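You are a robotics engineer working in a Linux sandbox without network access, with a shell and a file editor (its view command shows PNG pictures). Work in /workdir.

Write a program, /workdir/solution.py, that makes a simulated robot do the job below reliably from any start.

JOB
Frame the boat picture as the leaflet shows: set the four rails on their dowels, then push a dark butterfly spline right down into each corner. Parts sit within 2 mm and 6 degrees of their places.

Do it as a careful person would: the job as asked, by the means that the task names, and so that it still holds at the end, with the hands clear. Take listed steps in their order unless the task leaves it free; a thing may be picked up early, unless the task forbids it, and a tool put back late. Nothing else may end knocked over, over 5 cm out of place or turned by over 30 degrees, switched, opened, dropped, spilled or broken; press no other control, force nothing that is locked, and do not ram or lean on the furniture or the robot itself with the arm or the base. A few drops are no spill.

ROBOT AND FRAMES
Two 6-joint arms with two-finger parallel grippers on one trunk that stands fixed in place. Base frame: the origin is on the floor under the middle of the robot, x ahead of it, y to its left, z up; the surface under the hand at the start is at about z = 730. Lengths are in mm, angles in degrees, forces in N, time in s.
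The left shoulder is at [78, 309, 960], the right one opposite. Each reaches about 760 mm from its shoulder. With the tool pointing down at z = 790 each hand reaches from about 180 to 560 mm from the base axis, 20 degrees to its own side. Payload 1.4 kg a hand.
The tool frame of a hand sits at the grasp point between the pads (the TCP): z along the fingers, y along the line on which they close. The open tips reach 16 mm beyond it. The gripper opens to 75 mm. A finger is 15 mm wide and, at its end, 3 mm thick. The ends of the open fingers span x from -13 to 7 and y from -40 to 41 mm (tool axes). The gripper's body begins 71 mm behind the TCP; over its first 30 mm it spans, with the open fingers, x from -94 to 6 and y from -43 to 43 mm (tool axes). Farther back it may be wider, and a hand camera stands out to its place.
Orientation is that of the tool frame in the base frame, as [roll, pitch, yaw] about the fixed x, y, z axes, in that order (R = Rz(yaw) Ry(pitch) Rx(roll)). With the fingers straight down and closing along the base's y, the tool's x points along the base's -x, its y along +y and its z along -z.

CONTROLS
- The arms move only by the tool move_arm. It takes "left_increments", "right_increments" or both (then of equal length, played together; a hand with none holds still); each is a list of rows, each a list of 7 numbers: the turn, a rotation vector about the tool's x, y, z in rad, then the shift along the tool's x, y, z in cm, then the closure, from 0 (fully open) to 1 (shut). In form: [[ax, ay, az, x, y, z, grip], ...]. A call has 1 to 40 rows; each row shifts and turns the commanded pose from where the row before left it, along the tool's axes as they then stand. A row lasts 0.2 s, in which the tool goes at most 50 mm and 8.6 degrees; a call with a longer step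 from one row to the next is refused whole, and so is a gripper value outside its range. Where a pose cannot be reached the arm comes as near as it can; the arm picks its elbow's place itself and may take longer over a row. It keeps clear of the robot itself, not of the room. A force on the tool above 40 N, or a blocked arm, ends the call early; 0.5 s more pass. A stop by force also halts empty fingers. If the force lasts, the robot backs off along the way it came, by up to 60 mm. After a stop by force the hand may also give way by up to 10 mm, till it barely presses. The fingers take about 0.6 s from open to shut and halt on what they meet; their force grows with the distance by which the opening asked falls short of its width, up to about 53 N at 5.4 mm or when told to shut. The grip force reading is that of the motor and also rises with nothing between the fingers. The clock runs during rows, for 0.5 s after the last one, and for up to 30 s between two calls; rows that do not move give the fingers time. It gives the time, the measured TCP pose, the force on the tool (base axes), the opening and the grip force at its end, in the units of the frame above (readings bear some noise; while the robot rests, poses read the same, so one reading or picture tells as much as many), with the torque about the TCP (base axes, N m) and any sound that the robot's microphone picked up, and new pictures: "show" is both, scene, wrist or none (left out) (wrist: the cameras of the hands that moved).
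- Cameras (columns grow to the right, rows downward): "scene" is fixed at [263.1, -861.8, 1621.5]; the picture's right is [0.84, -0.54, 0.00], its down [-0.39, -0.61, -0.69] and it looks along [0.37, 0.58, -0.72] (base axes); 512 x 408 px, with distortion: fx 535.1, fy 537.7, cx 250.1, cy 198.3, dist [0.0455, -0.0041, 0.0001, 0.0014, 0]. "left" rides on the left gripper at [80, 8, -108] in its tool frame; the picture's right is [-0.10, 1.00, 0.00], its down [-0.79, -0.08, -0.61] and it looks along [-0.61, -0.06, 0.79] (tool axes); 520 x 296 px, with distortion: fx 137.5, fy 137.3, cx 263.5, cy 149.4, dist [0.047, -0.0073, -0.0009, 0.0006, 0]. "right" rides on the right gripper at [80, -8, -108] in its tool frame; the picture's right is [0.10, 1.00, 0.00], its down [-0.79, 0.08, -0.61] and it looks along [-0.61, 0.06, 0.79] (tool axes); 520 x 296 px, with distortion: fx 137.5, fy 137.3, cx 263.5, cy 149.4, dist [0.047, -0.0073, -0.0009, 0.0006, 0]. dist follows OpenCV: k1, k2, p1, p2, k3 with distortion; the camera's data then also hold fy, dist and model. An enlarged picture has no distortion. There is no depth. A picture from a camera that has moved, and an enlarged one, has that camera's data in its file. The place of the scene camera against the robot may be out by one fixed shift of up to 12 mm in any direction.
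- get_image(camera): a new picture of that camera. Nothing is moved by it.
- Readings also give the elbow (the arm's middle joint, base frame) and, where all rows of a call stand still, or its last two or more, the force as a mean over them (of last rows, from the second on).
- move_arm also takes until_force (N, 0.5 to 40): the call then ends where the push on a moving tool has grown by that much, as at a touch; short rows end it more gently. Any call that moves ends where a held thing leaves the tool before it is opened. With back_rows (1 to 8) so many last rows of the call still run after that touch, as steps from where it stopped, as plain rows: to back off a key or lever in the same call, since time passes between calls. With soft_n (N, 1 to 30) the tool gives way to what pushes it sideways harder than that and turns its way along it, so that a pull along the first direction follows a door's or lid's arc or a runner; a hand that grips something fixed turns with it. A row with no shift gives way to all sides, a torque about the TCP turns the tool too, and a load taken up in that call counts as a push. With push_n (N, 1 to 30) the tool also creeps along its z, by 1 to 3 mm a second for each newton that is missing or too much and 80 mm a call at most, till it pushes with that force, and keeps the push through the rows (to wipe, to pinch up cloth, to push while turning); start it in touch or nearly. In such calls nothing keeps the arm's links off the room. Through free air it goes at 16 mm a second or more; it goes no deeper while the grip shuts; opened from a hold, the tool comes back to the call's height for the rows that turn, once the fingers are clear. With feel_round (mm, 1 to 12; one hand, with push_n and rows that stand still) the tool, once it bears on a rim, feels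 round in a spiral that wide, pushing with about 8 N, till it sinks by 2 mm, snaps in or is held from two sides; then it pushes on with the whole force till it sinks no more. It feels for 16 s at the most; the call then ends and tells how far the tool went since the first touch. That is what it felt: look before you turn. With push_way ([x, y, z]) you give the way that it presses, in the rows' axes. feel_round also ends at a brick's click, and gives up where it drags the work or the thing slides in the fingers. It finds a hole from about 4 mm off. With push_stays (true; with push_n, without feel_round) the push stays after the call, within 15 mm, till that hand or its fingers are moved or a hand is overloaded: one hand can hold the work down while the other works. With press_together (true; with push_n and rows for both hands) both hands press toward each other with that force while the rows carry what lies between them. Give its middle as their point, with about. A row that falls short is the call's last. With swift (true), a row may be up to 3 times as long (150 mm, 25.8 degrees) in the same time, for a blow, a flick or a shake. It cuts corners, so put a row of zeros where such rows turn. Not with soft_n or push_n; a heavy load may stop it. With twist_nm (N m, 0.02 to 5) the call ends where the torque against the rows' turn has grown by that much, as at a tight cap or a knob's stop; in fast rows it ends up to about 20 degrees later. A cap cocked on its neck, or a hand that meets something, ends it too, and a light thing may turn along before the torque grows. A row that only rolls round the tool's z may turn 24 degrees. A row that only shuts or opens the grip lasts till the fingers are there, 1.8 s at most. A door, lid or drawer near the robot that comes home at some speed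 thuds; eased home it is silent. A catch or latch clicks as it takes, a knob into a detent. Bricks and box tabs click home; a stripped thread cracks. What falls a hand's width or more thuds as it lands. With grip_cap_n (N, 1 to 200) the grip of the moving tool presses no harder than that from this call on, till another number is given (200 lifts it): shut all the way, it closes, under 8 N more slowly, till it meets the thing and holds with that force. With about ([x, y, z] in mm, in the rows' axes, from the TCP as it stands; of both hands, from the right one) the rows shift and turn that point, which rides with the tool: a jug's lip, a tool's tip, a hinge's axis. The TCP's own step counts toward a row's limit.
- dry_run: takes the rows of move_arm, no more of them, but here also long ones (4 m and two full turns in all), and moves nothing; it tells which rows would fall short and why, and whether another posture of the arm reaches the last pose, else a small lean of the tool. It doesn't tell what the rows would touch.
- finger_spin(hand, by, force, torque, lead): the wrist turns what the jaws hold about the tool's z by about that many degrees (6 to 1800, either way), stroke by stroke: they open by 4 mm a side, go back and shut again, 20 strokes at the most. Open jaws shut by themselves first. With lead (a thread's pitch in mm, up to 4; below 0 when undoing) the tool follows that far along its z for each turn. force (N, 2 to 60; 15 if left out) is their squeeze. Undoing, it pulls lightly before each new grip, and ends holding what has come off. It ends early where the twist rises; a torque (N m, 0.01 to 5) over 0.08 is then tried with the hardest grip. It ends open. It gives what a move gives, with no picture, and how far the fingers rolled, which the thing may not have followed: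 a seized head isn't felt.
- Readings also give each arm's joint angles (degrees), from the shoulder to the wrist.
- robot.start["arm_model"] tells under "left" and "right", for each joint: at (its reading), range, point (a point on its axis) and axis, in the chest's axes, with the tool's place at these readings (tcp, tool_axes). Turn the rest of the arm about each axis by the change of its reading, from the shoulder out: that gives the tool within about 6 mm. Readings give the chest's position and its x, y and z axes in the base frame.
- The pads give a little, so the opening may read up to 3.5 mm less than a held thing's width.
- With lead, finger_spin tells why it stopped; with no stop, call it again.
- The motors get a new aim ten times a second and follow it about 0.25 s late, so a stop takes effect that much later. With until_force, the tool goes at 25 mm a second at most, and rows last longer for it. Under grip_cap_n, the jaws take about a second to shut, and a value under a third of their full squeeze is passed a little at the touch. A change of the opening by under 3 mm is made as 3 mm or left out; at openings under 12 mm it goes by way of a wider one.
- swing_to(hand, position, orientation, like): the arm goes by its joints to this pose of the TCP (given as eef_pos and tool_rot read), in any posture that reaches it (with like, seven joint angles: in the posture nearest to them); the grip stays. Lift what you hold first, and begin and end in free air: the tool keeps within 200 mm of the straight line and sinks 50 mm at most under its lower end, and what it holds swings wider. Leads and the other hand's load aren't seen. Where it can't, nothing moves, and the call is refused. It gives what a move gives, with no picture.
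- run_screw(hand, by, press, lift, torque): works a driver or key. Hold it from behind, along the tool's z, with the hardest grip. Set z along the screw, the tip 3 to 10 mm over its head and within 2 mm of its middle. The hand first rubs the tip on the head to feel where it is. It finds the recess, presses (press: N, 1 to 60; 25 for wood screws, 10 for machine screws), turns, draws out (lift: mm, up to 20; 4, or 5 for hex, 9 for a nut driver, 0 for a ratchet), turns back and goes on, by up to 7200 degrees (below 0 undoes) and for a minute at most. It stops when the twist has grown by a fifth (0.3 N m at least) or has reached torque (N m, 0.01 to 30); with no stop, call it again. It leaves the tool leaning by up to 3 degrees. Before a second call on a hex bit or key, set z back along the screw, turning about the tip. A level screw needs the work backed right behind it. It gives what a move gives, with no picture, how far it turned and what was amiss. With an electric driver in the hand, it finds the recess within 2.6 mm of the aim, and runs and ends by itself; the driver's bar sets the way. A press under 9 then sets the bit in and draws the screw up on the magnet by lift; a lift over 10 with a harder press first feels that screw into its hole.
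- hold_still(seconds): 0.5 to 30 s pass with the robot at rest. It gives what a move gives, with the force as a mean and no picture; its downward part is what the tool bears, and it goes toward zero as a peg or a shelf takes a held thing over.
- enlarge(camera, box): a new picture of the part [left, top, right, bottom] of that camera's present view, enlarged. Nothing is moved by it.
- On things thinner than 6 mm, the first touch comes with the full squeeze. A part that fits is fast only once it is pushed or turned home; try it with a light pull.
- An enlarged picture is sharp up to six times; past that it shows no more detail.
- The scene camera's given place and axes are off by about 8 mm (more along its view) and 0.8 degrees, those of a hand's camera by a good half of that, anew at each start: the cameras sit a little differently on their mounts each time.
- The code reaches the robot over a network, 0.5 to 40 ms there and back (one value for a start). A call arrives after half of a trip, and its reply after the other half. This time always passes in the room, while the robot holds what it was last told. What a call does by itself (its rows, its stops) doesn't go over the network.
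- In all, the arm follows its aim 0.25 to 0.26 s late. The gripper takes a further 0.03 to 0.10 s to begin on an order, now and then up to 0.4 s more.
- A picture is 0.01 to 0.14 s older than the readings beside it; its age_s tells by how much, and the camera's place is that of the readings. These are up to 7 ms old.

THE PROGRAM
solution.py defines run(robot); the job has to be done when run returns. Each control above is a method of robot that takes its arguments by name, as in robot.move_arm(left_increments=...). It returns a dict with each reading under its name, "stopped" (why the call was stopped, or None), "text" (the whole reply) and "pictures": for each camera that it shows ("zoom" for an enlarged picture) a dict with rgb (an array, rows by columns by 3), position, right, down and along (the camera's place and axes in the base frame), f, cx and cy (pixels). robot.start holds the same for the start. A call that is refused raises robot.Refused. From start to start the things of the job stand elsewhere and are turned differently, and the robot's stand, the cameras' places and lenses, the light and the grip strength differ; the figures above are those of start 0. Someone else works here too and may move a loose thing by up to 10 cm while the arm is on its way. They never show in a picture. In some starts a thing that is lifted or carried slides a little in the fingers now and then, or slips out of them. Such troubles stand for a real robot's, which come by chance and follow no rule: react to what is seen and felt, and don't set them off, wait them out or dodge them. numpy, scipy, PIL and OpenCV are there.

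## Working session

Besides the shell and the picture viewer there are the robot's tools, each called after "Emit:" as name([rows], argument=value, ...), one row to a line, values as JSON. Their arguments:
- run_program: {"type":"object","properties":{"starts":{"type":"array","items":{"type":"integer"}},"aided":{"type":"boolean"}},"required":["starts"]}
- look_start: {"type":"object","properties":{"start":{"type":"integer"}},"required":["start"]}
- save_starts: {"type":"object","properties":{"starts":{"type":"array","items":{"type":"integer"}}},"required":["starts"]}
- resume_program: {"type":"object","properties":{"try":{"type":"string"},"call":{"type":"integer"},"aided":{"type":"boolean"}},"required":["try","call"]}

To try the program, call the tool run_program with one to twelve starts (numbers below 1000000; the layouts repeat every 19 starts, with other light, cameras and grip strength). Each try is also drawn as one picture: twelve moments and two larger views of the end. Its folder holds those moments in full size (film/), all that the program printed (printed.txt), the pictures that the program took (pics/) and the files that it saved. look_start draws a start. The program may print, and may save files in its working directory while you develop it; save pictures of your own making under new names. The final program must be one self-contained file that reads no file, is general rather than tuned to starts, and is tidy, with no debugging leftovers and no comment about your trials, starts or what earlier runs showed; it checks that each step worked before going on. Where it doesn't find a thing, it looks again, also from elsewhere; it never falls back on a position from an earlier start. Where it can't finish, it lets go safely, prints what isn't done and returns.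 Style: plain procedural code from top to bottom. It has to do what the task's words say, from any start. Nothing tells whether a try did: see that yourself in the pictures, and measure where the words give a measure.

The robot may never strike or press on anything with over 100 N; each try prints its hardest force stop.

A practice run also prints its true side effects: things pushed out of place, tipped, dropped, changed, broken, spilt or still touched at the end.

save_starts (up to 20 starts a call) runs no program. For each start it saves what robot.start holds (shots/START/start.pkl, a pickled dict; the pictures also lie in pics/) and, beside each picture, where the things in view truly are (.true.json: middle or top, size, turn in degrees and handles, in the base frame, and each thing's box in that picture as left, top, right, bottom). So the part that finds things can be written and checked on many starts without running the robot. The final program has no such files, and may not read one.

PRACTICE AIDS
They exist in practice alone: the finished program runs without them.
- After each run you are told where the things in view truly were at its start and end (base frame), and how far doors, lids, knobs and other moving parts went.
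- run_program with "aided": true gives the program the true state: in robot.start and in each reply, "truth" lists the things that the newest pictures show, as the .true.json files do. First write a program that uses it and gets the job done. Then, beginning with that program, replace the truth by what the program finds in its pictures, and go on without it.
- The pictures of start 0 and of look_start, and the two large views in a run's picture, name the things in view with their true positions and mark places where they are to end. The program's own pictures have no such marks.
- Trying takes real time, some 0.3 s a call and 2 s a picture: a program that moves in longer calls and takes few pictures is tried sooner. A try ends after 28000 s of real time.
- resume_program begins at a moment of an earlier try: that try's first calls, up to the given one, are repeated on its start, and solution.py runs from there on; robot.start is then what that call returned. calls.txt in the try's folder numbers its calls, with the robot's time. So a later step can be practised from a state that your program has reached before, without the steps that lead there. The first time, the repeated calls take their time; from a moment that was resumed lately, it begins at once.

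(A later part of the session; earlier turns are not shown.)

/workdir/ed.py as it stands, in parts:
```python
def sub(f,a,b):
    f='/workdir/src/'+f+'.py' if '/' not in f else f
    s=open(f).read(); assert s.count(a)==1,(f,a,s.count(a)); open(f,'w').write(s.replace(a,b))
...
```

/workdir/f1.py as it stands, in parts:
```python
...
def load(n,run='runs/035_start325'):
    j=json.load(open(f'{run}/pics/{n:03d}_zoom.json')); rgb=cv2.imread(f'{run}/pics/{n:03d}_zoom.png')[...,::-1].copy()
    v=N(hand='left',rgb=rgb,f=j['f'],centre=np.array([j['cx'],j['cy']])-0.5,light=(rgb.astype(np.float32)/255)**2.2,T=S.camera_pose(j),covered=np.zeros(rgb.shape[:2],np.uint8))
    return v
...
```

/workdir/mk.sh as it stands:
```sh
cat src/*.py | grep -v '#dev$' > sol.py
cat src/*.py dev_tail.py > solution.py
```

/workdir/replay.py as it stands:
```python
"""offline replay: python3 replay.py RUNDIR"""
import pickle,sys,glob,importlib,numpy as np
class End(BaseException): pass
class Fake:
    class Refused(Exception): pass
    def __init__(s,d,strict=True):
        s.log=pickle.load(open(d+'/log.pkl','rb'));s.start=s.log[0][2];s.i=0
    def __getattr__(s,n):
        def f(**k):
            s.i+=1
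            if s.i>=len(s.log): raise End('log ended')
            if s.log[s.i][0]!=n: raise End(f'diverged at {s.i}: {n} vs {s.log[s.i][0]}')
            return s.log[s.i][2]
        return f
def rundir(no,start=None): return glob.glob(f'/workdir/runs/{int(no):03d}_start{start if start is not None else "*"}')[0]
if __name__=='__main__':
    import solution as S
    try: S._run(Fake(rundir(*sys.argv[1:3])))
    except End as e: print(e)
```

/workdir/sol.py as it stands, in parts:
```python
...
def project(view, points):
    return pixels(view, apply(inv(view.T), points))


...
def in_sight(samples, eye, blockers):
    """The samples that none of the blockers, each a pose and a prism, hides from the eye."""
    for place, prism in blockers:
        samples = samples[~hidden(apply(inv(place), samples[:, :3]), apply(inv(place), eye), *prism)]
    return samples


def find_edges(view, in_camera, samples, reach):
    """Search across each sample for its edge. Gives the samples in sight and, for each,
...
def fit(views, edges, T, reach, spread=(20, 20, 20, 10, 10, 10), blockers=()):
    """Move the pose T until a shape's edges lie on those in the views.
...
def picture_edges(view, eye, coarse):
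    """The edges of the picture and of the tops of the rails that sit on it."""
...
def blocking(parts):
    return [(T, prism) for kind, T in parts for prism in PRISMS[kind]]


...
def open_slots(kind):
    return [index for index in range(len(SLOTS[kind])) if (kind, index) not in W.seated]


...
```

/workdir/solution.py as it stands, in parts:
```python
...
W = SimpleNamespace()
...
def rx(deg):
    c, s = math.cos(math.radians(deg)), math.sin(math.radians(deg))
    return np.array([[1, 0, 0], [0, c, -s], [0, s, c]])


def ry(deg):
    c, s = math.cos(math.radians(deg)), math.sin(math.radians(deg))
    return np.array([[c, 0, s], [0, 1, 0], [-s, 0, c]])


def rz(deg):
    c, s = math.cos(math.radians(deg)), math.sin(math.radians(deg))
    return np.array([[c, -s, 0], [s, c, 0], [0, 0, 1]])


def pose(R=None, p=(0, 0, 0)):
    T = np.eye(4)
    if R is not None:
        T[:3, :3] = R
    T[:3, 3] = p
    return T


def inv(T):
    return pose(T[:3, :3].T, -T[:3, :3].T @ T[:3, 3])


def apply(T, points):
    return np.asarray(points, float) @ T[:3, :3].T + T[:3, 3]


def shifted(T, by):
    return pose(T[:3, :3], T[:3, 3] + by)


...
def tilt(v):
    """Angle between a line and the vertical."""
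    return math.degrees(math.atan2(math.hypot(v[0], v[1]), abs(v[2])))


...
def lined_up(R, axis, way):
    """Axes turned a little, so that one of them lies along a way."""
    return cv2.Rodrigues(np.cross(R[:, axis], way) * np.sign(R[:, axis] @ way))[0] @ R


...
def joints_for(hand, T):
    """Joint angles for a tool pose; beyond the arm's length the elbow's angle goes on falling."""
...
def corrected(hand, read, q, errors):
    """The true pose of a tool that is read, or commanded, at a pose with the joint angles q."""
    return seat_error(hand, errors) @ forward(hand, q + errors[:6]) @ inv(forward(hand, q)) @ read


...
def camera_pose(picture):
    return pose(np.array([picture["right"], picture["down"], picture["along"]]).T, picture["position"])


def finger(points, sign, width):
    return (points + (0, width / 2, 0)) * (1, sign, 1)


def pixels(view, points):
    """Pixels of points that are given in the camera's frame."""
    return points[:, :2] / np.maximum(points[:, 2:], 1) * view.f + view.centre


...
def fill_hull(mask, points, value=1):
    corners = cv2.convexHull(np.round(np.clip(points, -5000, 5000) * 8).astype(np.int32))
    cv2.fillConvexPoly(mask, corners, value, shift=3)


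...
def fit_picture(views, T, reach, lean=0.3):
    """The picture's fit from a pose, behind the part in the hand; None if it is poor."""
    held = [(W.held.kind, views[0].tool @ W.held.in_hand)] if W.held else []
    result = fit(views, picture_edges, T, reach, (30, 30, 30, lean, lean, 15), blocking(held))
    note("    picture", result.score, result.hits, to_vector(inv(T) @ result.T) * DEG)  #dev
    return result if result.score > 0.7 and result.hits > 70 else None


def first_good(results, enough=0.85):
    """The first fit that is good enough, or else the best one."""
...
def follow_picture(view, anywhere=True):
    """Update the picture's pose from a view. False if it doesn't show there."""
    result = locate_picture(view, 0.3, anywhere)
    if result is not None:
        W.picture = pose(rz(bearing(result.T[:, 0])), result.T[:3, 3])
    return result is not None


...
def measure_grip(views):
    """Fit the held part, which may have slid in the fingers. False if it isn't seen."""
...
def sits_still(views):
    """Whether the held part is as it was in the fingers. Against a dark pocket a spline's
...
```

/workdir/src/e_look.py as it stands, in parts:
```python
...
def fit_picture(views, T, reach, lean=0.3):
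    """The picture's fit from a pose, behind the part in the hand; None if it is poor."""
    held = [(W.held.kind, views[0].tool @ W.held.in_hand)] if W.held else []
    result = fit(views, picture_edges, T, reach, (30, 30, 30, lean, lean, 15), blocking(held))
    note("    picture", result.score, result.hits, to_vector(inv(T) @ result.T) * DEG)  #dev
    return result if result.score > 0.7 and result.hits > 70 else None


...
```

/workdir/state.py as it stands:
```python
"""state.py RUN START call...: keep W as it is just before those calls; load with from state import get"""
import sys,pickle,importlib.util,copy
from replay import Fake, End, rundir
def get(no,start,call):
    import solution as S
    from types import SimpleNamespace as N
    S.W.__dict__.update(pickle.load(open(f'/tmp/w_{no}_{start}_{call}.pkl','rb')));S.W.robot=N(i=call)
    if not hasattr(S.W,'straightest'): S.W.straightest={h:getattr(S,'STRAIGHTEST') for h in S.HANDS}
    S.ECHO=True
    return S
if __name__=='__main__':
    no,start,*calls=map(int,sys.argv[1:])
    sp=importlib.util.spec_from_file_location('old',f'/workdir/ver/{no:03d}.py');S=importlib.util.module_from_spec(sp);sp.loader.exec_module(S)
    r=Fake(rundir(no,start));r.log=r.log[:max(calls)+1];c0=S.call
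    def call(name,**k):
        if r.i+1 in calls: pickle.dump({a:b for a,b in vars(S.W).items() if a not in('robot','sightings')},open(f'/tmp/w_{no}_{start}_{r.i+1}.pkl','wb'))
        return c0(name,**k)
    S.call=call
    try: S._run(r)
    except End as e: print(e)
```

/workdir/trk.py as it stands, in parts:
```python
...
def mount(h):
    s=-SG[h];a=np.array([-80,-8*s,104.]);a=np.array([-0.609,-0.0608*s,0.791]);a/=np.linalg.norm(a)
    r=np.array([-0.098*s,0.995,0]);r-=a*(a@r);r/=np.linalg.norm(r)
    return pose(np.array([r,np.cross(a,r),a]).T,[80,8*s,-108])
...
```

```bash
cd /workdir && cat > b4.py <<'E'
import glob,json,cv2,numpy as np,pickle
from types import SimpleNamespace as N
import solution as S
from state import get
import subprocess,os
if not os.path.exists('/tmp/w_54_407_497.pkl'): subprocess.run('python state.py 54 407 497',shell=True)
S=get(54,407,497);W=S.W
L=pickle.load(open('runs/054_start407/log.pkl','rb'))
d='runs/053_start407'
F=sorted(glob.glob(d+'/pics/*_zoom.png'),key=lambda f:int(f.split('/')[-1].split('_')[0]))
T=[float(l.split()[1]) for l in open(d+'/calls.txt') if 'enlarge' in l]
st=L[0][2];r,p,y=st['left_tool_rot'];raw=S.inv(S.pose(S.rz(y)@S.ry(p)@S.rx(r),st['left_eef_pos']))@S.camera_pose(st['pictures']['left'])
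def view(f):
    j=json.load(open(f[:-4]+'.json'));rgb=cv2.imread(f)[...,::-1].copy()
    read=S.camera_pose(j)@S.inv(raw);U,_,V=np.linalg.svd(read[:3,:3]);read[:3,:3]=U@V
    tool=S.corrected('left',read,S.joints_for('left',read),W.errors['left'])
    v=N(hand='left',rgb=rgb,f=j['f'],width=21,centre=np.array([j['cx'],j['cy']])-.5,light=(rgb.astype(np.float32)/255)**2.2,tool=tool,T=tool@W.mount['left'])
    v.covered=np.zeros(rgb.shape[:2],np.uint8)
    for hull in(S.finger(S.FINGER_HULL,1,21),S.finger(S.FINGER_HULL,-1,21),S.PALM_HULL): S.fill_hull(v.covered,S.pixels(v,S.apply(S.inv(W.mount['left']),hull)))
    v.covered=cv2.dilate(v.covered,np.ones((7,7),np.uint8));return v
def run(a,b):
    W.picture=S.shifted(S.pose(S.rz(-80)@S.rz(180*(W.picture[1,0]>0)),W.picture[:3,3]),(6,3,0))
    for f,t in zip(F,T):
        if a<=t<=b:
            v=view(f);W.robot.i=t
            if v.f<260: print(t,'wide',S.follow_picture(v,False),'pitch',round(S.tilt(v.tool[:3,2])))
            elif v.f>600:
                if t<681: W.held.in_hand=S.inv(v.tool)@S.pose(S.lined_up((v.tool@W.held.in_hand)[:3,:3],2,(0,0,1)),(v.tool@W.held.in_hand)[:3,3])
                S.measure_grip([v])
            else:
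                S.sits_still([v]);r=S.first_good(S.fit_picture([v],W.picture,k) for k in(5,2.4))
if __name__=='__main__':
    print([(t,round(view(f).f)) for f,t in zip(F,T) if 675<t<690]);run(676,716)
E
python b4.py
```

```text
log ended
[(676.1, 753), (681.3, 177), (681.4, 757), (682.6, 365), (683.9, 365), (686.8, 177), (686.9, 753), (688.3, 365), (689.4, 365)]
676.1     in hand 0.89 107 [-0.1, 1.8, 0.3, 0.4, 0.1, 0.4]
681.3     picture 0.95 356 [0.9, 1.9, -0.2, 0.1, 0.1, 0.2]
681.3 wide True pitch 0
681.4     in hand 0.88 106 [0.0, 0.0, 0.0, 0.0, -0.1, 0.1]
682.6     still 0.82 94 0.0 [-0.0, -0.1, -0.1, -0.0, 0.1, -0.0]
682.6     picture 0.74 106 [0.5, 1.1, -0.6, 0.0, 0.0, -0.9]
682.6     picture 0.74 106 [0.5, 1.1, -0.6, 0.0, 0.0, -0.9]
683.9     still 0.91 104 0.06 [0.0, 0.0, -0.0, 0.3, -0.0, -0.1]
683.9     picture 0.7 95 [0.4, 1.3, -0.6, 0.0, 0.0, -1.0]
683.9     picture 0.7 95 [0.4, 1.3, -0.6, 0.0, 0.0, -1.0]
686.8     picture 0.97 369 [0.5, -0.5, -0.5, 0.2, 0.1, -0.0]
686.8 wide True pitch 0
686.9     in hand 0.88 105 [-0.0, -0.0, -0.0, 0.0, -0.0, -0.0]
688.3     still 0.88 100 0.05 [0.0, 0.0, -0.1, 0.1, 0.1, -0.0]
688.3     picture 0.71 100 [0.3, 1.9, -0.2, 0.0, 0.0, -0.9]
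688.3     picture 0.72 101 [0.3, 1.9, -0.2, 0.0, 0.0, -0.9]
689.4     still 0.89 102 0.09 [0.0, 0.1, -0.1, 0.3, -0.1, -0.0]
689.4     picture 0.69 95 [-0.1, 1.8, -0.1, 0.0, 0.0, -1.0]
689.4     picture 0.69 95 [-0.1, 1.8, -0.1, 0.0, 0.0, -1.0]
692.2     picture 0.96 366 [0.7, -0.5, 0.3, 0.1, 0.1, 0.2]
692.2 wide True pitch 0
692.3     in hand 0.86 103 [0.0, 0.1, 0.1, -0.1, -0.0, 0.0]
693.7     still 0.89 102 0.0 [-0.0, -0.1, -0.1, -0.0, 0.1, -0.0]
693.7     picture 0.7 100 [-0.1, 1.8, -0.5, 0.0, 0.0, -1.0]
693.7     picture 0.7 100 [-0.1, 1.8, -0.5, 0.0, 0.0, -1.0]
695.0     still 0.85 98 0.05 [-0.0, -0.0, -0.1, 0.3, 0.0, -0.1]
695.0     picture 0.69 94 [-0.5, 1.9, -0.2, 0.0, 0.0, -1.1]
695.0     picture 0.69 94 [-0.5, 1.9, -0.2, 0.0, 0.0, -1.1]
697.9     picture 0.96 370 [-0.5, 0.1, -0.1, 0.1, 0.2, -0.1]
697.9 wide True pitch 0
698.0     in hand 0.87 104 [-0.0, -0.0, -0.0, 0.0, -0.0, -0.0]
699.4     still 0.9 104 0.03 [-0.0, -0.0, -0.1, 0.0, 0.1, -0.0]
699.4     picture 0.69 97 [0.9, 1.2, 0.0, 0.0, 0.0, -0.9]
699.4     picture 0.69 97 [0.9, 1.2, 0.0, 0.0, 0.0, -0.9]
702.2     picture 0.96 366 [0.2, -0.4, -0.0, 0.2, 0.2, 0.1]
702.2 wide True pitch 0
702.3     in hand 0.87 104 [0.0, 0.0, -0.0, 0.0, 0.0, -0.0]
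703.7     still 0.82 94 0.02 [0.0, -0.0, -0.0, -0.1, 0.0, 0.2]
703.7     picture 0.71 102 [0.2, 2.1, -0.3, 0.0, 0.0, -1.1]
703.7     picture 0.7 100 [0.2, 2.1, -0.3, 0.0, 0.0, -1.1]
706.6     picture 0.96 364 [0.2, 0.3, -0.4, 0.2, 0.2, -0.1]
706.6 wide True pitch 0
706.7     in hand 0.88 106 [-0.0, -0.0, -0.0, 0.0, 0.0, -0.1]
708.1     still 0.86 98 0.04 [-0.0, -0.1, -0.0, -0.3, 0.0, 0.1]
708.1     picture 0.71 100 [0.9, 1.3, 0.2, 0.0, 0.0, -0.9]
708.1     picture 0.71 100 [0.9, 1.3, 0.2, 0.0, 0.0, -0.9]
709.2     still 0.89 101 0.04 [0.0, -0.0, -0.1, 0.2, 0.2, -0.1]
709.2     picture 0.71 97 [-0.6, 2.4, 0.3, 0.0, 0.0, -1.2]
709.2     picture 0.71 97 [-0.6, 2.4, 0.3, 0.0, 0.0, -1.2]
710.3     still 0.84 97 0.06 [-0.1, -0.2, -0.3, 0.2, 0.3, -0.2]
710.3     picture 0.68 91 [-0.5, 2.6, 0.0, 0.0, 0.0, -1.2]
710.3     picture 0.68 91 [-0.5, 2.6, 0.0, 0.0, 0.0, -1.2]
713.2     picture 0.96 361 [-1.0, 1.5, 0.5, 0.2, 0.1, -0.3]
713.2 wide True pitch 0
713.3     in hand 0.87 104 [-0.0, 0.0, 0.0, -0.0, 0.0, -0.0]
714.5     still 0.89 102 0.02 [0.0, -0.0, -0.1, 0.0, 0.1, -0.0]
714.5     picture 0.71 100 [0.5, 0.8, -0.5, 0.0, 0.0, -0.8]
714.5     picture 0.71 100 [0.5, 0.8, -0.5, 0.0, 0.0, -0.8]
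715.8     still 0.92 104 0.06 [0.0, -0.1, -0.2, 0.4, 0.3, -0.3]
715.8     picture 0.69 95 [0.4, 0.8, -0.5, 0.0, 0.0, -0.9]
715.8     picture 0.69 95 [0.4, 0.8, -0.5, 0.0, 0.0, -0.9]
```

```bash
cd /workdir && cat > b5.py <<'E'
import glob,re,collections,numpy as np
H=collections.Counter();low=[];HI=collections.Counter();lowi=[]
for f in sorted(glob.glob('runs/03[5-9]*/notes.txt')+glob.glob('runs/04*/notes.txt')+glob.glob('runs/05[024]*/notes.txt')):
    L=open(f).read().split('\n');by=collections.defaultdict(list)
    for l in L:
        if l: by[l.split()[0]].append(l)
    for c,ls in by.items():
        P=[(float(l.split()[2]),int(l.split()[3])) for l in ls if l.split()[1]=='picture']
        if not P: continue
        b=max(P)
        if any(l.split()[1]=='still' for l in ls):
            H['spline',round(np.floor(b[0]*20)/20,2)]+=1
            if b[0]<.74 or b[1]<75: low.append((f[5:17],c,b))
        elif any(l.split()[1]=='in' for l in ls):
            H['rail',round(np.floor(b[0]*20)/20,2)]+=1
            if b[0]<.72 or b[1]<75: lowi.append((f[5:17],c,b))
for k in sorted(H):print(k,H[k])
print(low);print(lowi)
E
python b5.py; python - <<'E'
import b4,cv2,numpy as np
from b4 import *
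S.ECHO=False
b4.run(676,682)
f=[f for f,t in zip(F,T) if t==683.9][0];v=view(f)
r=S.fit([v],S.picture_edges,W.picture,5,(30,30,30,.3,.3,15),S.blocking([('spline',v.tool@W.held.in_hand)]))
eye=S.apply(S.inv(r.T),v.T[:3,3]);sm=S.in_sight(S.picture_edges(v,eye,False),eye,[(S.inv(r.T)@p,q) for p,q in S.blocking([('spline',v.tool@W.held.in_hand)])])
sm,found,n,w=S.find_edges(v,S.inv(v.T)@r.T,sm,2);at=S.project(v,S.apply(r.T,sm[:,:3]));miss=((found-at)*n).sum(1)
im=cv2.resize(v.rgb[...,::-1],None,fx=4,fy=4,interpolation=cv2.INTER_CUBIC)
for p,m,k in zip(at,miss,w): cv2.circle(im,tuple(((p+.5)*4).astype(int)),3,(0,255,0) if abs(m)<1 and k>0 else (0,0,255) if k>0 else (255,0,0),-1)
cv2.imwrite('v/a.png',im[:700,400:1700])
E
```

```text
('rail', np.float64(0.75)) 10
('rail', np.float64(0.8)) 65
('rail', np.float64(0.85)) 391
('rail', np.float64(0.9)) 1326
('rail', np.float64(0.95)) 1056
('rail', np.float64(1.0)) 32
('spline', np.float64(0.65)) 1
('spline', np.float64(0.7)) 14
('spline', np.float64(0.75)) 19
('spline', np.float64(0.8)) 111
('spline', np.float64(0.85)) 262
('spline', np.float64(0.9)) 849
('spline', np.float64(0.95)) 569
('spline', np.float64(1.0)) 20
[('038_start344', '690', (0.71, 100)), ('038_start344', '692', (0.71, 100)), ('039_start353', '590', (0.73, 118)), ('039_start353', '592', (0.7, 110)), ('050_start385', '609', (0.72, 113)), ('050_start385', '611', (0.73, 111)), ('050_start385', '613', (0.72, 111)), ('050_start385', '620', (0.67, 105)), ('050_start385', '630', (0.72, 112)), ('050_start385', '632', (0.73, 116)), ('050_start385', '635', (0.73, 115)), ('050_start385', '641', (0.73, 111)), ('050_start385', '643', (0.73, 112))]
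[]
681.3 wide True pitch 0
```

View /workdir/v/a.png

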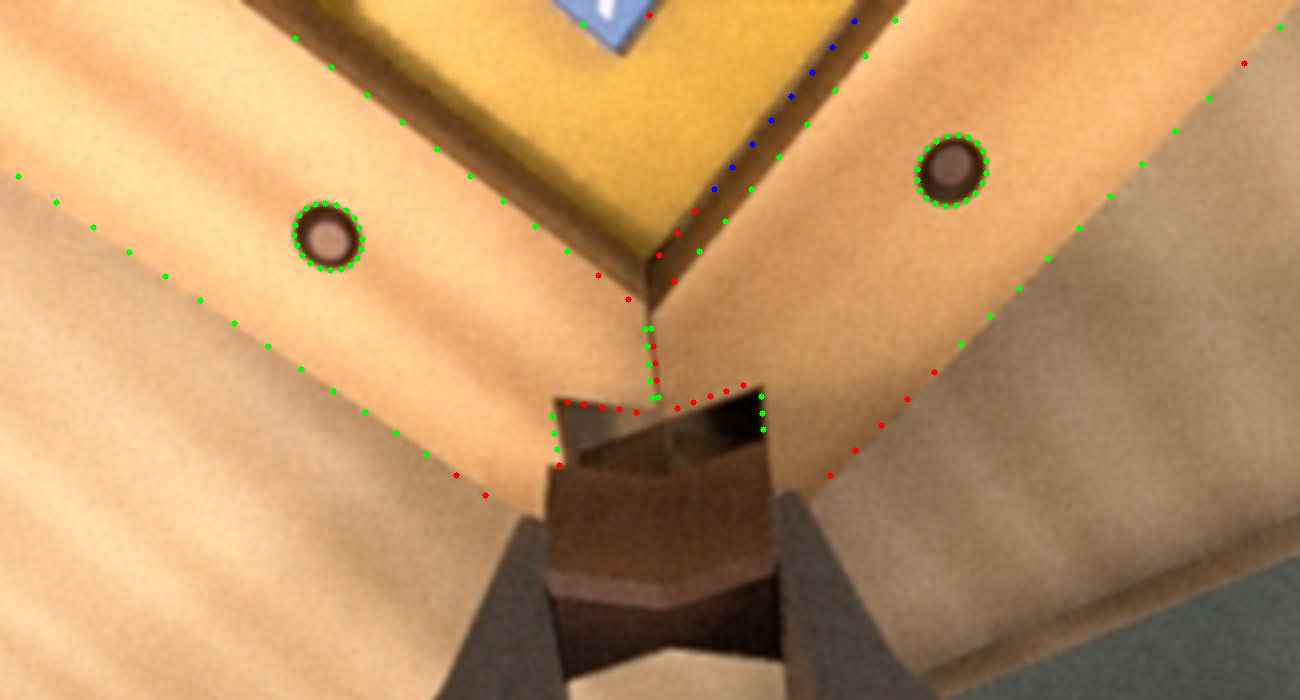

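```bash
cd /workdir && python - <<'E'
from ed import sub
sub('src/e_look.py','''    """The picture's fit from a pose, behind the part in the hand; None if it is poor."""
''','''    """The picture's fit from a pose, behind the part in the hand; None if it is poor.
    The rails have play on their dowels, so a framed picture fits less exactly."""
''')
sub('src/e_look.py','''    return result if result.score > 0.7 and result.hits > 70 else None''',
'''    return result if result.score > (0.7 if open_slots("short") else 0.58) and result.hits > 70 else None''')
E
cat > b6.py <<'E'
import glob,re,collections,numpy as np
# how near do the other limits come to being missed?
S=collections.defaultdict(list)
for f in sorted(glob.glob('runs/03[5-9]*/notes.txt')+glob.glob('runs/04*/notes.txt')+glob.glob('runs/05[024]*/notes.txt')):
    L=[l.split() for l in open(f) if l.strip()]
    for i,l in enumerate(L):
        if l[1]=='still': S['still score (0.62)'].append((float(l[2]),f[5:17],l[0]));S['still aside (0.6)'].append((-float(l[4]),f[5:17],l[0]))
        if l[1]=='in': S['in hand (0.65)'].append((float(l[3]),f[5:17],l[0]))
        if l[1]=='inspect': S['inspect '+l[2]+' (0.6)'].append((float(l[4]),f[5:17],l[0]))
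        if l[1]=='fingers': S['fingers (0.6)'].append((float(l[3]),f[5:17],l[0]))
        if l[1]=='picture' and (i+1==len(L) or L[i+1][1]!='picture'):
            nxt=L[i+1][1] if i+1<len(L) else ''
            if nxt in('line','inspect'): S['hits close (70)'].append((int(l[3]),f[5:17],l[0]))
            elif nxt in('in','settle'): S['wide score (.76)'].append((float(l[2]),f[5:17],l[0]));S['wide hits (190)'].append((int(l[3]),f[5:17],l[0]))
for k,v in S.items():
    v.sort();print(k,len(v),'pct',[round(np.percentile([a[0] for a in v],p),2) for p in(0.2,1,5,50)],v[:6])
E
python b6.py
```

```text
fingers (0.6) 132 pct [np.float64(0.92), np.float64(0.93), np.float64(0.94), np.float64(0.97)] [(0.92, '050_start380', '11'), (0.93, '040_start495', '11'), (0.93, '048_start300', '11'), (0.93, '048_start345', '11'), (0.93, '048_start361', '11'), (0.93, '052_start395', '11')]
wide score (.76) 1137 pct [np.float64(0.8), np.float64(0.82), np.float64(0.85), np.float64(0.93)] [(0.38, '039_start356', '94'), (0.77, '039_start353', '604'), (0.8, '048_start345', '850'), (0.8, '050_start387', '675'), (0.81, '038_start336', '119'), (0.81, '038_start337', '94')]
wide hits (190) 1137 pct [np.float64(231.8), np.float64(283.0), np.float64(317.0), np.float64(457.0)] [(198, '038_start343', '784'), (207, '038_start343', '763'), (225, '039_start356', '94'), (250, '052_start395', '729'), (256, '039_start352', '690'), (267, '050_start389', '625')]
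in hand (0.65) 4395 pct [np.float64(0.77), np.float64(0.82), np.float64(0.88), np.float64(0.97)] [(0.49, '048_start345', '345'), (0.66, '052_start391', '103'), (0.71, '052_start396', '668'), (0.73, '038_start343', '761'), (0.75, '039_start351', '627'), (0.75, '049_start361', '441')]
hits close (70) 6040 pct [np.float64(104.08), np.float64(111.0), np.float64(120.0), np.float64(178.0)] [(99, '038_start344', '690'), (99, '038_start344', '692'), (100, '050_start384', '451'), (101, '054_start407', '375'), (102, '038_start339', '534'), (102, '050_start384', '449')]
inspect long (0.6) 267 pct [np.float64(0.86), np.float64(0.9), np.float64(0.92), np.float64(0.97)] [(0.86, '050_start389', '741'), (0.86, '052_start393', '673'), (0.89, '038_start336', '679'), (0.9, '040_start400', '490'), (0.9, '050_start385', '778'), (0.91, '038_start334', '382')]
inspect short (0.6) 277 pct [np.float64(0.88), np.float64(0.89), np.float64(0.91), np.float64(0.96)] [(0.87, '040_start400', '818'), (0.88, '040_start362', '714'), (0.89, '038_start338', '731'), (0.89, '039_start348', '708'), (0.89, '048_start365', '877'), (0.9, '036_start325', '799')]
still score (0.62) 1845 pct [np.float64(0.69), np.float64(0.73), np.float64(0.77), np.float64(0.89)] [(0.63, '038_start335', '800'), (0.65, '052_start391', '740'), (0.68, '040_start400', '731'), (0.69, '039_start353', '539'), (0.69, '039_start353', '547'), (0.69, '050_start383', '811')]
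still aside (0.6) 1845 pct [np.float64(-0.44), np.float64(-0.3), np.float64(-0.14), np.float64(-0.04)] [(-0.54, '038_start343', '901'), (-0.51, '052_start390', '605'), (-0.47, '048_start345', '823'), (-0.45, '038_start339', '755'), (-0.44, '038_start339', '749'), (-0.44, '039_start353', '541')]
inspect spline (0.6) 772 pct [np.float64(0.71), np.float64(0.74), np.float64(0.78), np.float64(0.88)] [(0.64, '038_start343', '781'), (0.7, '050_start386', '608'), (0.71, '040_start400', '814'), (0.72, '038_start335', '811'), (0.72, '039_start348', '634'), (0.72, '039_start355', '566')]
```

```bash
cd /workdir && sh mk.sh && cp solution.py ver/055.py
```

```text
(no output)
```

Emit:
run_program(starts=[411,412,413,414,415,416,417,418,420,421,422,423])

```text
start 411: the program ran to its end; ended at 1057 s after 839 calls; force stops 0; side effects: none; picture: runs/055_start411/film.png
truly, at the start (base frame, mm): boat picture middle [612.0, -2.0, 744.0], turned -161.0 degrees; long rail middle [656.0, 335.0, 746.0], turned -90.0 degrees; short rail middle [581.0, 325.0, 746.0], turned -87.0 degrees; butterfly spline middle [511.0, 411.0, 751.0], turned -176.0 degrees; butterfly spline middle [467.0, 297.0, 751.0], turned 81.0 degrees; long rail middle [656.0, -278.0, 746.0], turned 89.0 degrees; short rail middle [575.0, -237.0, 746.0], turned 101.0 degrees; butterfly spline middle [382.0, -104.0, 742.0], turned 34.0 degrees; butterfly spline middle [410.0, -297.0, 742.0], turned -13.0 degrees; left rail board middle [576.0, 335.0, 734.0], turned -90.0 degrees; right rail board middle [576.0, -277.0, 734.0], turned -91.0 degrees
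truly, at the end (base frame, mm): boat picture middle [370.0, -36.0, 744.0], turned 172.0 degrees; long rail middle [381.0, 40.0, 751.0], turned 171.0 degrees; short rail middle [275.0, -22.0, 751.0], turned -98.0 degrees; butterfly spline middle [289.0, 52.0, 756.0], turned -144.0 degrees; butterfly spline middle [473.0, 23.0, 756.0], turned -53.0 degrees; long rail middle [359.0, -112.0, 751.0], turned -9.0 degrees; short rail middle [465.0, -50.0, 751.0], turned 81.0 degrees; butterfly spline middle [267.0, -96.0, 756.0], turned 127.0 degrees; butterfly spline middle [451.0, -123.0, 756.0], turned -144.0 degrees; left rail board middle [576.0, 335.0, 734.0], turned -90.0 degrees; right rail board middle [575.0, -277.0, 734.0], turned -91.0 degrees
The picture is framed.
calls 840 cpu 57 t 1056.8

start 412: the program ran to its end; ended at 871 s after 735 calls; force stops 0; side effects: none; picture: runs/055_start412/film.png
truly, at the start (base frame, mm): boat picture middle [563.0, 27.0, 744.0], turned 10.0 degrees; long rail middle [663.0, 367.0, 745.0], turned -23.0 degrees; short rail middle [538.0, 322.0, 746.0], turned -76.0 degrees; butterfly spline middle [428.0, 327.0, 751.0], turned -164.0 degrees; butterfly spline middle [455.0, 194.0, 751.0], turned -49.0 degrees; long rail middle [617.0, -268.0, 746.0], turned 77.0 degrees; short rail middle [546.0, -241.0, 746.0], turned 80.0 degrees; butterfly spline middle [460.0, -133.0, 751.0], turned 9.0 degrees; butterfly spline middle [466.0, -254.0, 751.0], turned -18.0 degrees; left rail board middle [532.0, 331.0, 734.0], turned -79.0 degrees; right rail board middle [539.0, -250.0, 734.0], turned -103.0 degrees
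truly, at the end (base frame, mm): boat picture middle [379.0, 38.0, 744.0], turned 6.0 degrees; long rail middle [370.0, 115.0, 751.0], turned -174.0 degrees; short rail middle [474.0, 48.0, 751.0], turned 97.0 degrees; butterfly spline middle [277.0, 101.0, 756.0], turned -129.0 degrees; butterfly spline middle [463.0, 121.0, 756.0], turned -38.0 degrees; long rail middle [388.0, -39.0, 751.0], turned 6.0 degrees; short rail middle [283.0, 27.0, 751.0], turned -83.0 degrees; butterfly spline middle [295.0, -46.0, 756.0], turned 142.0 degrees; butterfly spline middle [480.0, -25.0, 756.0], turned 51.0 degrees; left rail board middle [532.0, 331.0, 734.0], turned -79.0 degrees; right rail board middle [539.0, -250.0, 734.0], turned -103.0 degrees
The picture is framed.
calls 736 cpu 41 t 871.1

start 413: the program ran to its end; ended at 1084 s after 912 calls; force stops 0; side effects: none; picture: runs/055_start413/film.png
truly, at the start (base frame, mm): boat picture middle [623.0, 67.0, 744.0], turned -163.0 degrees; long rail middle [659.0, 377.0, 746.0], turned -82.0 degrees; short rail middle [549.0, 347.0, 746.0], turned -93.0 degrees; butterfly spline middle [477.0, 337.0, 751.0], turned 140.0 degrees; butterfly spline middle [446.0, 250.0, 751.0], turned -98.0 degrees; long rail middle [625.0, -296.0, 746.0], turned 119.0 degrees; short rail middle [525.0, -248.0, 746.0], turned 93.0 degrees; butterfly spline middle [427.0, -180.0, 751.0], turned 97.0 degrees; butterfly spline middle [450.0, -278.0, 751.0], turned -5.0 degrees; right rail board middle [520.0, -258.0, 734.0], turned -90.0 degrees; left rail board middle [545.0, 358.0, 734.0], turned -96.0 degrees
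truly, at the end (base frame, mm): boat picture middle [365.0, 1.0, 744.0], turned -94.0 degrees; long rail middle [288.0, 7.0, 751.0], turned -94.0 degrees; short rail middle [372.0, 97.0, 751.0], turned 176.0 degrees; butterfly spline middle [298.0, 100.0, 756.0], turned 41.0 degrees; butterfly spline middle [445.0, 88.0, 756.0], turned -49.0 degrees; long rail middle [442.0, -4.0, 751.0], turned 86.0 degrees; short rail middle [359.0, -95.0, 751.0], turned -4.0 degrees; butterfly spline middle [285.0, -86.0, 756.0], turned 131.0 degrees; butterfly spline middle [433.0, -96.0, 756.0], turned -139.0 degrees; left rail board middle [545.0, 358.0, 734.0], turned -96.0 degrees; right rail board middle [520.0, -258.0, 734.0], turned -90.0 degrees
The picture is framed.
calls 913 cpu 61 t 1083.8

start 414: the program ran to its end; ended at 970 s after 766 calls; force stops 0; side effects: none; picture: runs/055_start414/film.png
truly, at the start (base frame, mm): boat picture middle [634.0, -48.0, 744.0], turned 35.0 degrees; long rail middle [641.0, 323.0, 746.0], turned -69.0 degrees; short rail middle [575.0, 287.0, 746.0], turned -66.0 degrees; butterfly spline middle [467.0, 367.0, 751.0], turned -121.0 degrees; butterfly spline middle [477.0, 227.0, 751.0], turned 51.0 degrees; long rail middle [642.0, -378.0, 746.0], turned 81.0 degrees; short rail middle [570.0, -356.0, 746.0], turned 84.0 degrees; butterfly spline middle [417.0, -200.0, 742.0], turned 175.0 degrees; butterfly spline middle [345.0, -322.0, 742.0], turned -104.0 degrees; right rail board middle [563.0, -365.0, 734.0], turned -99.0 degrees; left rail board middle [566.0, 294.0, 734.0], turned -69.0 degrees
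truly, at the end (base frame, mm): boat picture middle [368.0, -35.0, 744.0], turned 82.0 degrees; long rail middle [292.0, -23.0, 751.0], turned -98.0 degrees; short rail middle [383.0, 60.0, 751.0], turned 171.0 degrees; butterfly spline middle [309.0, 69.0, 756.0], turned -144.0 degrees; butterfly spline middle [456.0, 46.0, 756.0], turned 126.0 degrees; long rail middle [445.0, -46.0, 751.0], turned 81.0 degrees; short rail middle [354.0, -129.0, 751.0], turned -9.0 degrees; butterfly spline middle [428.0, -137.0, 756.0], turned 36.0 degrees; right rail board middle [563.0, -365.0, 734.0], turned -99.0 degrees; left rail board middle [566.0, 294.0, 734.0], turned -69.0 degrees
A short rail slipped out of the right hand.
The picture is framed.
calls 767 cpu 43 t 970.0

start 415: the program ran to its end; ended at 1043 s after 828 calls; force stops 0; side effects: none; picture: runs/055_start415/film.png
truly, at the start (base frame, mm): boat picture middle [625.0, 35.0, 744.0], turned -16.0 degrees; long rail middle [648.0, 341.0, 746.0], turned 76.0 degrees; short rail middle [587.0, 305.0, 746.0], turned -96.0 degrees; butterfly spline middle [451.0, 399.0, 741.0], turned -88.0 degrees; butterfly spline middle [483.0, 241.0, 751.0], turned 77.0 degrees; long rail middle [678.0, -290.0, 746.0], turned 90.0 degrees; short rail middle [554.0, -227.0, 746.0], turned -19.0 degrees; butterfly spline middle [372.0, -156.0, 742.0], turned 86.0 degrees; butterfly spline middle [528.0, -310.0, 751.0], turned -5.0 degrees; right rail board middle [598.0, -290.0, 734.0], turned -90.0 degrees
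truly, at the end (base frame, mm): boat picture middle [383.0, 26.0, 744.0], turned 5.0 degrees; long rail middle [376.0, 103.0, 751.0], turned -175.0 degrees; short rail middle [478.0, 35.0, 751.0], turned 95.0 degrees; butterfly spline middle [284.0, 92.0, 756.0], turned -130.0 degrees; butterfly spline middle [469.0, 108.0, 756.0], turned 141.0 degrees; long rail middle [390.0, -51.0, 751.0], turned 6.0 degrees; short rail middle [287.0, 18.0, 751.0], turned -85.0 degrees; butterfly spline middle [296.0, -56.0, 756.0], turned 140.0 degrees; butterfly spline middle [482.0, -38.0, 756.0], turned -130.0 degrees; left rail board middle [583.0, 315.0, 734.0], turned -99.0 degrees; right rail board middle [598.0, -290.0, 734.0], turned -90.0 degrees
The picture is framed.
calls 829 cpu 55 t 1043.3

start 416: the program ran to its end; ended at 1048 s after 832 calls; force stops 0; side effects: none; picture: runs/055_start416/film.png
truly, at the start (base frame, mm): boat picture middle [552.0, 92.0, 744.0], turned -150.0 degrees; long rail middle [628.0, 429.0, 746.0], turned -77.0 degrees; short rail middle [557.0, 402.0, 746.0], turned -74.0 degrees; butterfly spline middle [477.0, 414.0, 751.0], turned -67.0 degrees; butterfly spline middle [418.0, 248.0, 742.0], turned -178.0 degrees; long rail middle [625.0, -188.0, 746.0], turned 91.0 degrees; short rail middle [552.0, -238.0, 746.0], turned -77.0 degrees; butterfly spline middle [435.0, -176.0, 751.0], turned 26.0 degrees; butterfly spline middle [475.0, -211.0, 751.0], turned -4.0 degrees; left rail board middle [550.0, 411.0, 734.0], turned -77.0 degrees; right rail board middle [545.0, -190.0, 734.0], turned -89.0 degrees
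truly, at the end (base frame, mm): boat picture middle [369.0, 53.0, 744.0], turned -79.0 degrees; long rail middle [445.0, 69.0, 751.0], turned 101.0 degrees; short rail middle [351.0, 148.0, 751.0], turned -169.0 degrees; butterfly spline middle [424.0, 159.0, 756.0], turned -34.0 degrees; butterfly spline middle [279.0, 131.0, 756.0], turned -123.0 degrees; long rail middle [294.0, 38.0, 751.0], turned -79.0 degrees; short rail middle [388.0, -41.0, 751.0], turned 12.0 degrees; butterfly spline middle [315.0, -53.0, 756.0], turned 147.0 degrees; butterfly spline middle [460.0, -23.0, 756.0], turned -123.0 degrees; left rail board middle [550.0, 411.0, 734.0], turned -77.0 degrees; right rail board middle [545.0, -190.0, 734.0], turned -89.0 degrees
The picture is framed.
calls 833 cpu 68 t 1047.7

start 417: the program ran to its end; ended at 917 s after 761 calls; force stops 0; side effects: none; picture: runs/055_start417/film.png
truly, at the start (base frame, mm): boat picture middle [693.0, -18.0, 744.0], turned -88.0 degrees; long rail middle [677.0, 291.0, 746.0], turned -87.0 degrees; short rail middle [567.0, 291.0, 746.0], turned -100.0 degrees; butterfly spline middle [434.0, 299.0, 742.0], turned -65.0 degrees; butterfly spline middle [485.0, 142.0, 742.0], turned 34.0 degrees; long rail middle [654.0, -383.0, 746.0], turned -118.0 degrees; short rail middle [592.0, -309.0, 746.0], turned 80.0 degrees; butterfly spline middle [498.0, -226.0, 751.0], turned -119.0 degrees; butterfly spline middle [512.0, -322.0, 751.0], turned -18.0 degrees; left rail board middle [597.0, 286.0, 734.0], turned -87.0 degrees; right rail board middle [585.0, -318.0, 734.0], turned -103.0 degrees
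truly, at the end (base frame, mm): boat picture middle [372.0, 26.0, 744.0], turned -80.0 degrees; long rail middle [448.0, 40.0, 751.0], turned 101.0 degrees; short rail middle [354.0, 120.0, 751.0], turned -170.0 degrees; butterfly spline middle [427.0, 130.0, 756.0], turned -34.0 degrees; butterfly spline middle [282.0, 104.0, 756.0], turned 56.0 degrees; long rail middle [296.0, 12.0, 751.0], turned -80.0 degrees; short rail middle [389.0, -69.0, 751.0], turned 11.0 degrees; butterfly spline middle [315.0, -79.0, 756.0], turned -34.0 degrees; butterfly spline middle [462.0, -52.0, 756.0], turned -125.0 degrees; right rail board middle [585.0, -318.0, 734.0], turned -103.0 degrees; left rail board middle [597.0, 286.0, 734.0], turned -87.0 degrees
The picture is framed.
calls 762 cpu 43 t 917.2

start 418: the program ran to its end; ended at 887 s after 724 calls; force stops 0; side effects: none; picture: runs/055_start418/film.png
truly, at the start (base frame, mm): boat picture middle [614.0, -62.0, 744.0], turned -165.0 degrees; long rail middle [628.0, 230.0, 746.0], turned -90.0 degrees; short rail middle [553.0, 220.0, 746.0], turned -87.0 degrees; butterfly spline middle [478.0, 250.0, 751.0], turned -80.0 degrees; butterfly spline middle [366.0, 134.0, 742.0], turned 4.0 degrees; long rail middle [614.0, -413.0, 746.0], turned 98.0 degrees; short rail middle [541.0, -347.0, 746.0], turned 82.0 degrees; butterfly spline middle [455.0, -240.0, 751.0], turned 49.0 degrees; butterfly spline middle [458.0, -346.0, 751.0], turned -131.0 degrees; right rail board middle [534.0, -356.0, 734.0], turned -101.0 degrees; left rail board middle [548.0, 230.0, 734.0], turned -90.0 degrees
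truly, at the end (base frame, mm): boat picture middle [373.0, -3.0, 744.0], turned -170.0 degrees; long rail middle [360.0, 73.0, 751.0], turned -170.0 degrees; short rail middle [468.0, 13.0, 751.0], turned 100.0 degrees; butterfly spline middle [268.0, 55.0, 756.0], turned -127.0 degrees; butterfly spline middle [452.0, 86.0, 756.0], turned 145.0 degrees; long rail middle [386.0, -79.0, 751.0], turned 10.0 degrees; short rail middle [278.0, -19.0, 751.0], turned -80.0 degrees; butterfly spline middle [294.0, -92.0, 756.0], turned 145.0 degrees; butterfly spline middle [477.0, -60.0, 756.0], turned -126.0 degrees; right rail board middle [534.0, -356.0, 734.0], turned -101.0 degrees; left rail board middle [548.0, 230.0, 734.0], turned -90.0 degrees
A long rail slipped out of the left hand.
A long rail slipped out of the left hand.
The picture is framed.
calls 725 cpu 42 t 886.8

start 420: the program ran to its end; ended at 1233 s after 1206 calls; force stops 0; side effects: none; picture: runs/055_start420/film.png
truly, at the start (base frame, mm): boat picture middle [714.0, 91.0, 744.0], turned -84.0 degrees; long rail middle [694.0, 408.0, 745.0], turned 75.0 degrees; short rail middle [569.0, 378.0, 746.0], turned -95.0 degrees; butterfly spline middle [499.0, 419.0, 751.0], turned -88.0 degrees; butterfly spline middle [482.0, 302.0, 751.0], turned -62.0 degrees; long rail middle [646.0, -264.0, 746.0], turned -64.0 degrees; short rail middle [548.0, -194.0, 746.0], turned -88.0 degrees; butterfly spline middle [463.0, -168.0, 751.0], turned -51.0 degrees; butterfly spline middle [465.0, -217.0, 751.0], turned -75.0 degrees; left rail board middle [566.0, 389.0, 734.0], turned -98.0 degrees; right rail board middle [560.0, -217.0, 734.0], turned -93.0 degrees
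truly, at the end (base frame, mm): boat picture middle [382.0, 26.0, 744.0], turned -85.0 degrees; long rail middle [459.0, 32.0, 751.0], turned 95.0 degrees; short rail middle [374.0, 121.0, 751.0], turned -176.0 degrees; butterfly spline middle [300.0, 112.0, 756.0], turned -129.0 degrees; butterfly spline middle [448.0, 124.0, 756.0], turned -40.0 degrees; long rail middle [305.0, 19.0, 751.0], turned -85.0 degrees; short rail middle [389.0, -70.0, 751.0], turned 5.0 degrees; butterfly spline middle [315.0, -73.0, 756.0], turned -40.0 degrees; butterfly spline middle [463.0, -61.0, 756.0], turned -132.0 degrees; left rail board middle [566.0, 389.0, 734.0], turned -98.0 degrees; right rail board middle [560.0, -217.0, 734.0], turned -93.0 degrees
The picture is framed.
calls 1207 cpu 67 t 1232.8

start 421: the program ran to its end; ended at 1098 s after 971 calls; force stops 0; side effects: none; picture: runs/055_start421/film.png
truly, at the start (base frame, mm): boat picture middle [535.0, 149.0, 744.0], turned -101.0 degrees; long rail middle [659.0, 471.0, 744.0], turned -131.0 degrees; short rail middle [512.0, 447.0, 746.0], turned 77.0 degrees; butterfly spline middle [454.0, 484.0, 751.0], turned -85.0 degrees; butterfly spline middle [414.0, 396.0, 751.0], turned -91.0 degrees; long rail middle [618.0, -203.0, 746.0], turned 75.0 degrees; short rail middle [548.0, -174.0, 746.0], turned 78.0 degrees; butterfly spline middle [409.0, -4.0, 742.0], turned -44.0 degrees; butterfly spline middle [468.0, -183.0, 751.0], turned -20.0 degrees; left rail board middle [522.0, 457.0, 734.0], turned -95.0 degrees; right rail board middle [541.0, -182.0, 734.0], turned -105.0 degrees
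truly, at the end (base frame, mm): boat picture middle [387.0, 66.0, 744.0], turned -134.0 degrees; long rail middle [332.0, 120.0, 751.0], turned -134.0 degrees; short rail middle [454.0, 135.0, 751.0], turned 136.0 degrees; butterfly spline middle [399.0, 184.0, 756.0], turned -179.0 degrees; butterfly spline middle [504.0, 81.0, 756.0], turned -89.0 degrees; long rail middle [442.0, 12.0, 751.0], turned 46.0 degrees; short rail middle [320.0, -3.0, 751.0], turned -44.0 degrees; butterfly spline middle [269.0, 52.0, 756.0], turned -89.0 degrees; butterfly spline middle [375.0, -52.0, 756.0], turned 1.0 degrees; left rail board middle [522.0, 457.0, 734.0], turned -95.0 degrees; right rail board middle [541.0, -182.0, 734.0], turned -105.0 degrees
A long rail slipped out of the left hand.
A long rail slipped out of the right hand.
The picture is framed.
calls 972 cpu 56 t 1097.5

start 422: the program ran to its end; ended at 860 s after 745 calls; force stops 0; side effects: none; picture: runs/055_start422/film.png
truly, at the start (base frame, mm): boat picture middle [611.0, 88.0, 744.0], turned 10.0 degrees; long rail middle [628.0, 380.0, 746.0], turned -90.0 degrees; short rail middle [519.0, 384.0, 746.0], turned -93.0 degrees; butterfly spline middle [478.0, 400.0, 751.0], turned -80.0 degrees; butterfly spline middle [382.0, 316.0, 742.0], turned -53.0 degrees; long rail middle [625.0, -233.0, 746.0], turned 95.0 degrees; short rail middle [550.0, -230.0, 746.0], turned 98.0 degrees; butterfly spline middle [355.0, -117.0, 742.0], turned -74.0 degrees; butterfly spline middle [477.0, -265.0, 751.0], turned 0.0 degrees; right rail board middle [546.0, -240.0, 734.0], turned -85.0 degrees; left rail board middle [548.0, 380.0, 734.0], turned -90.0 degrees
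truly, at the end (base frame, mm): boat picture middle [383.0, 54.0, 744.0], turned 96.0 degrees; long rail middle [460.0, 62.0, 751.0], turned 96.0 degrees; short rail middle [373.0, 149.0, 751.0], turned -174.0 degrees; butterfly spline middle [447.0, 154.0, 756.0], turned -39.0 degrees; butterfly spline middle [299.0, 138.0, 756.0], turned -129.0 degrees; long rail middle [306.0, 45.0, 751.0], turned -84.0 degrees; short rail middle [393.0, -42.0, 751.0], turned 6.0 degrees; butterfly spline middle [319.0, -47.0, 756.0], turned -39.0 degrees; butterfly spline middle [466.0, -31.0, 756.0], turned 51.0 degrees; left rail board middle [548.0, 380.0, 734.0], turned -90.0 degrees; right rail board middle [546.0, -240.0, 734.0], turned -85.0 degrees
The picture is framed.
calls 746 cpu 41 t 859.8

start 423: the program ran to its end; ended at 905 s after 772 calls; force stops 0; side effects: none; picture: runs/055_start423/film.png
truly, at the start (base frame, mm): boat picture middle [516.0, 19.0, 744.0], turned -90.0 degrees; long rail middle [646.0, 333.0, 746.0], turned 59.0 degrees; short rail middle [488.0, 391.0, 746.0], turned -173.0 degrees; butterfly spline middle [437.0, 295.0, 751.0], turned -23.0 degrees; butterfly spline middle [416.0, 203.0, 751.0], turned 46.0 degrees; long rail middle [604.0, -277.0, 746.0], turned 90.0 degrees; short rail middle [529.0, -267.0, 746.0], turned 93.0 degrees; butterfly spline middle [424.0, -181.0, 751.0], turned 69.0 degrees; butterfly spline middle [454.0, -297.0, 751.0], turned -5.0 degrees; left rail board middle [523.0, 297.0, 734.0], turned -96.0 degrees; right rail board middle [524.0, -277.0, 734.0], turned -90.0 degrees
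truly, at the end (base frame, mm): boat picture middle [380.0, -13.0, 744.0], turned -103.0 degrees; long rail middle [305.0, 5.0, 751.0], turned -103.0 degrees; short rail middle [402.0, 80.0, 751.0], turned 167.0 degrees; butterfly spline middle [330.0, 95.0, 756.0], turned -149.0 degrees; butterfly spline middle [474.0, 60.0, 756.0], turned 121.0 degrees; long rail middle [455.0, -31.0, 751.0], turned 76.0 degrees; short rail middle [357.0, -106.0, 751.0], turned -13.0 degrees; butterfly spline middle [286.0, -87.0, 756.0], turned 122.0 degrees; butterfly spline middle [430.0, -120.0, 756.0], turned 31.0 degrees; right rail board middle [523.0, -279.0, 734.0], turned -90.0 degrees; left rail board middle [524.0, 297.0, 734.0], turned -96.0 degrees
The picture is framed.
calls 773 cpu 44 t 905.1
```

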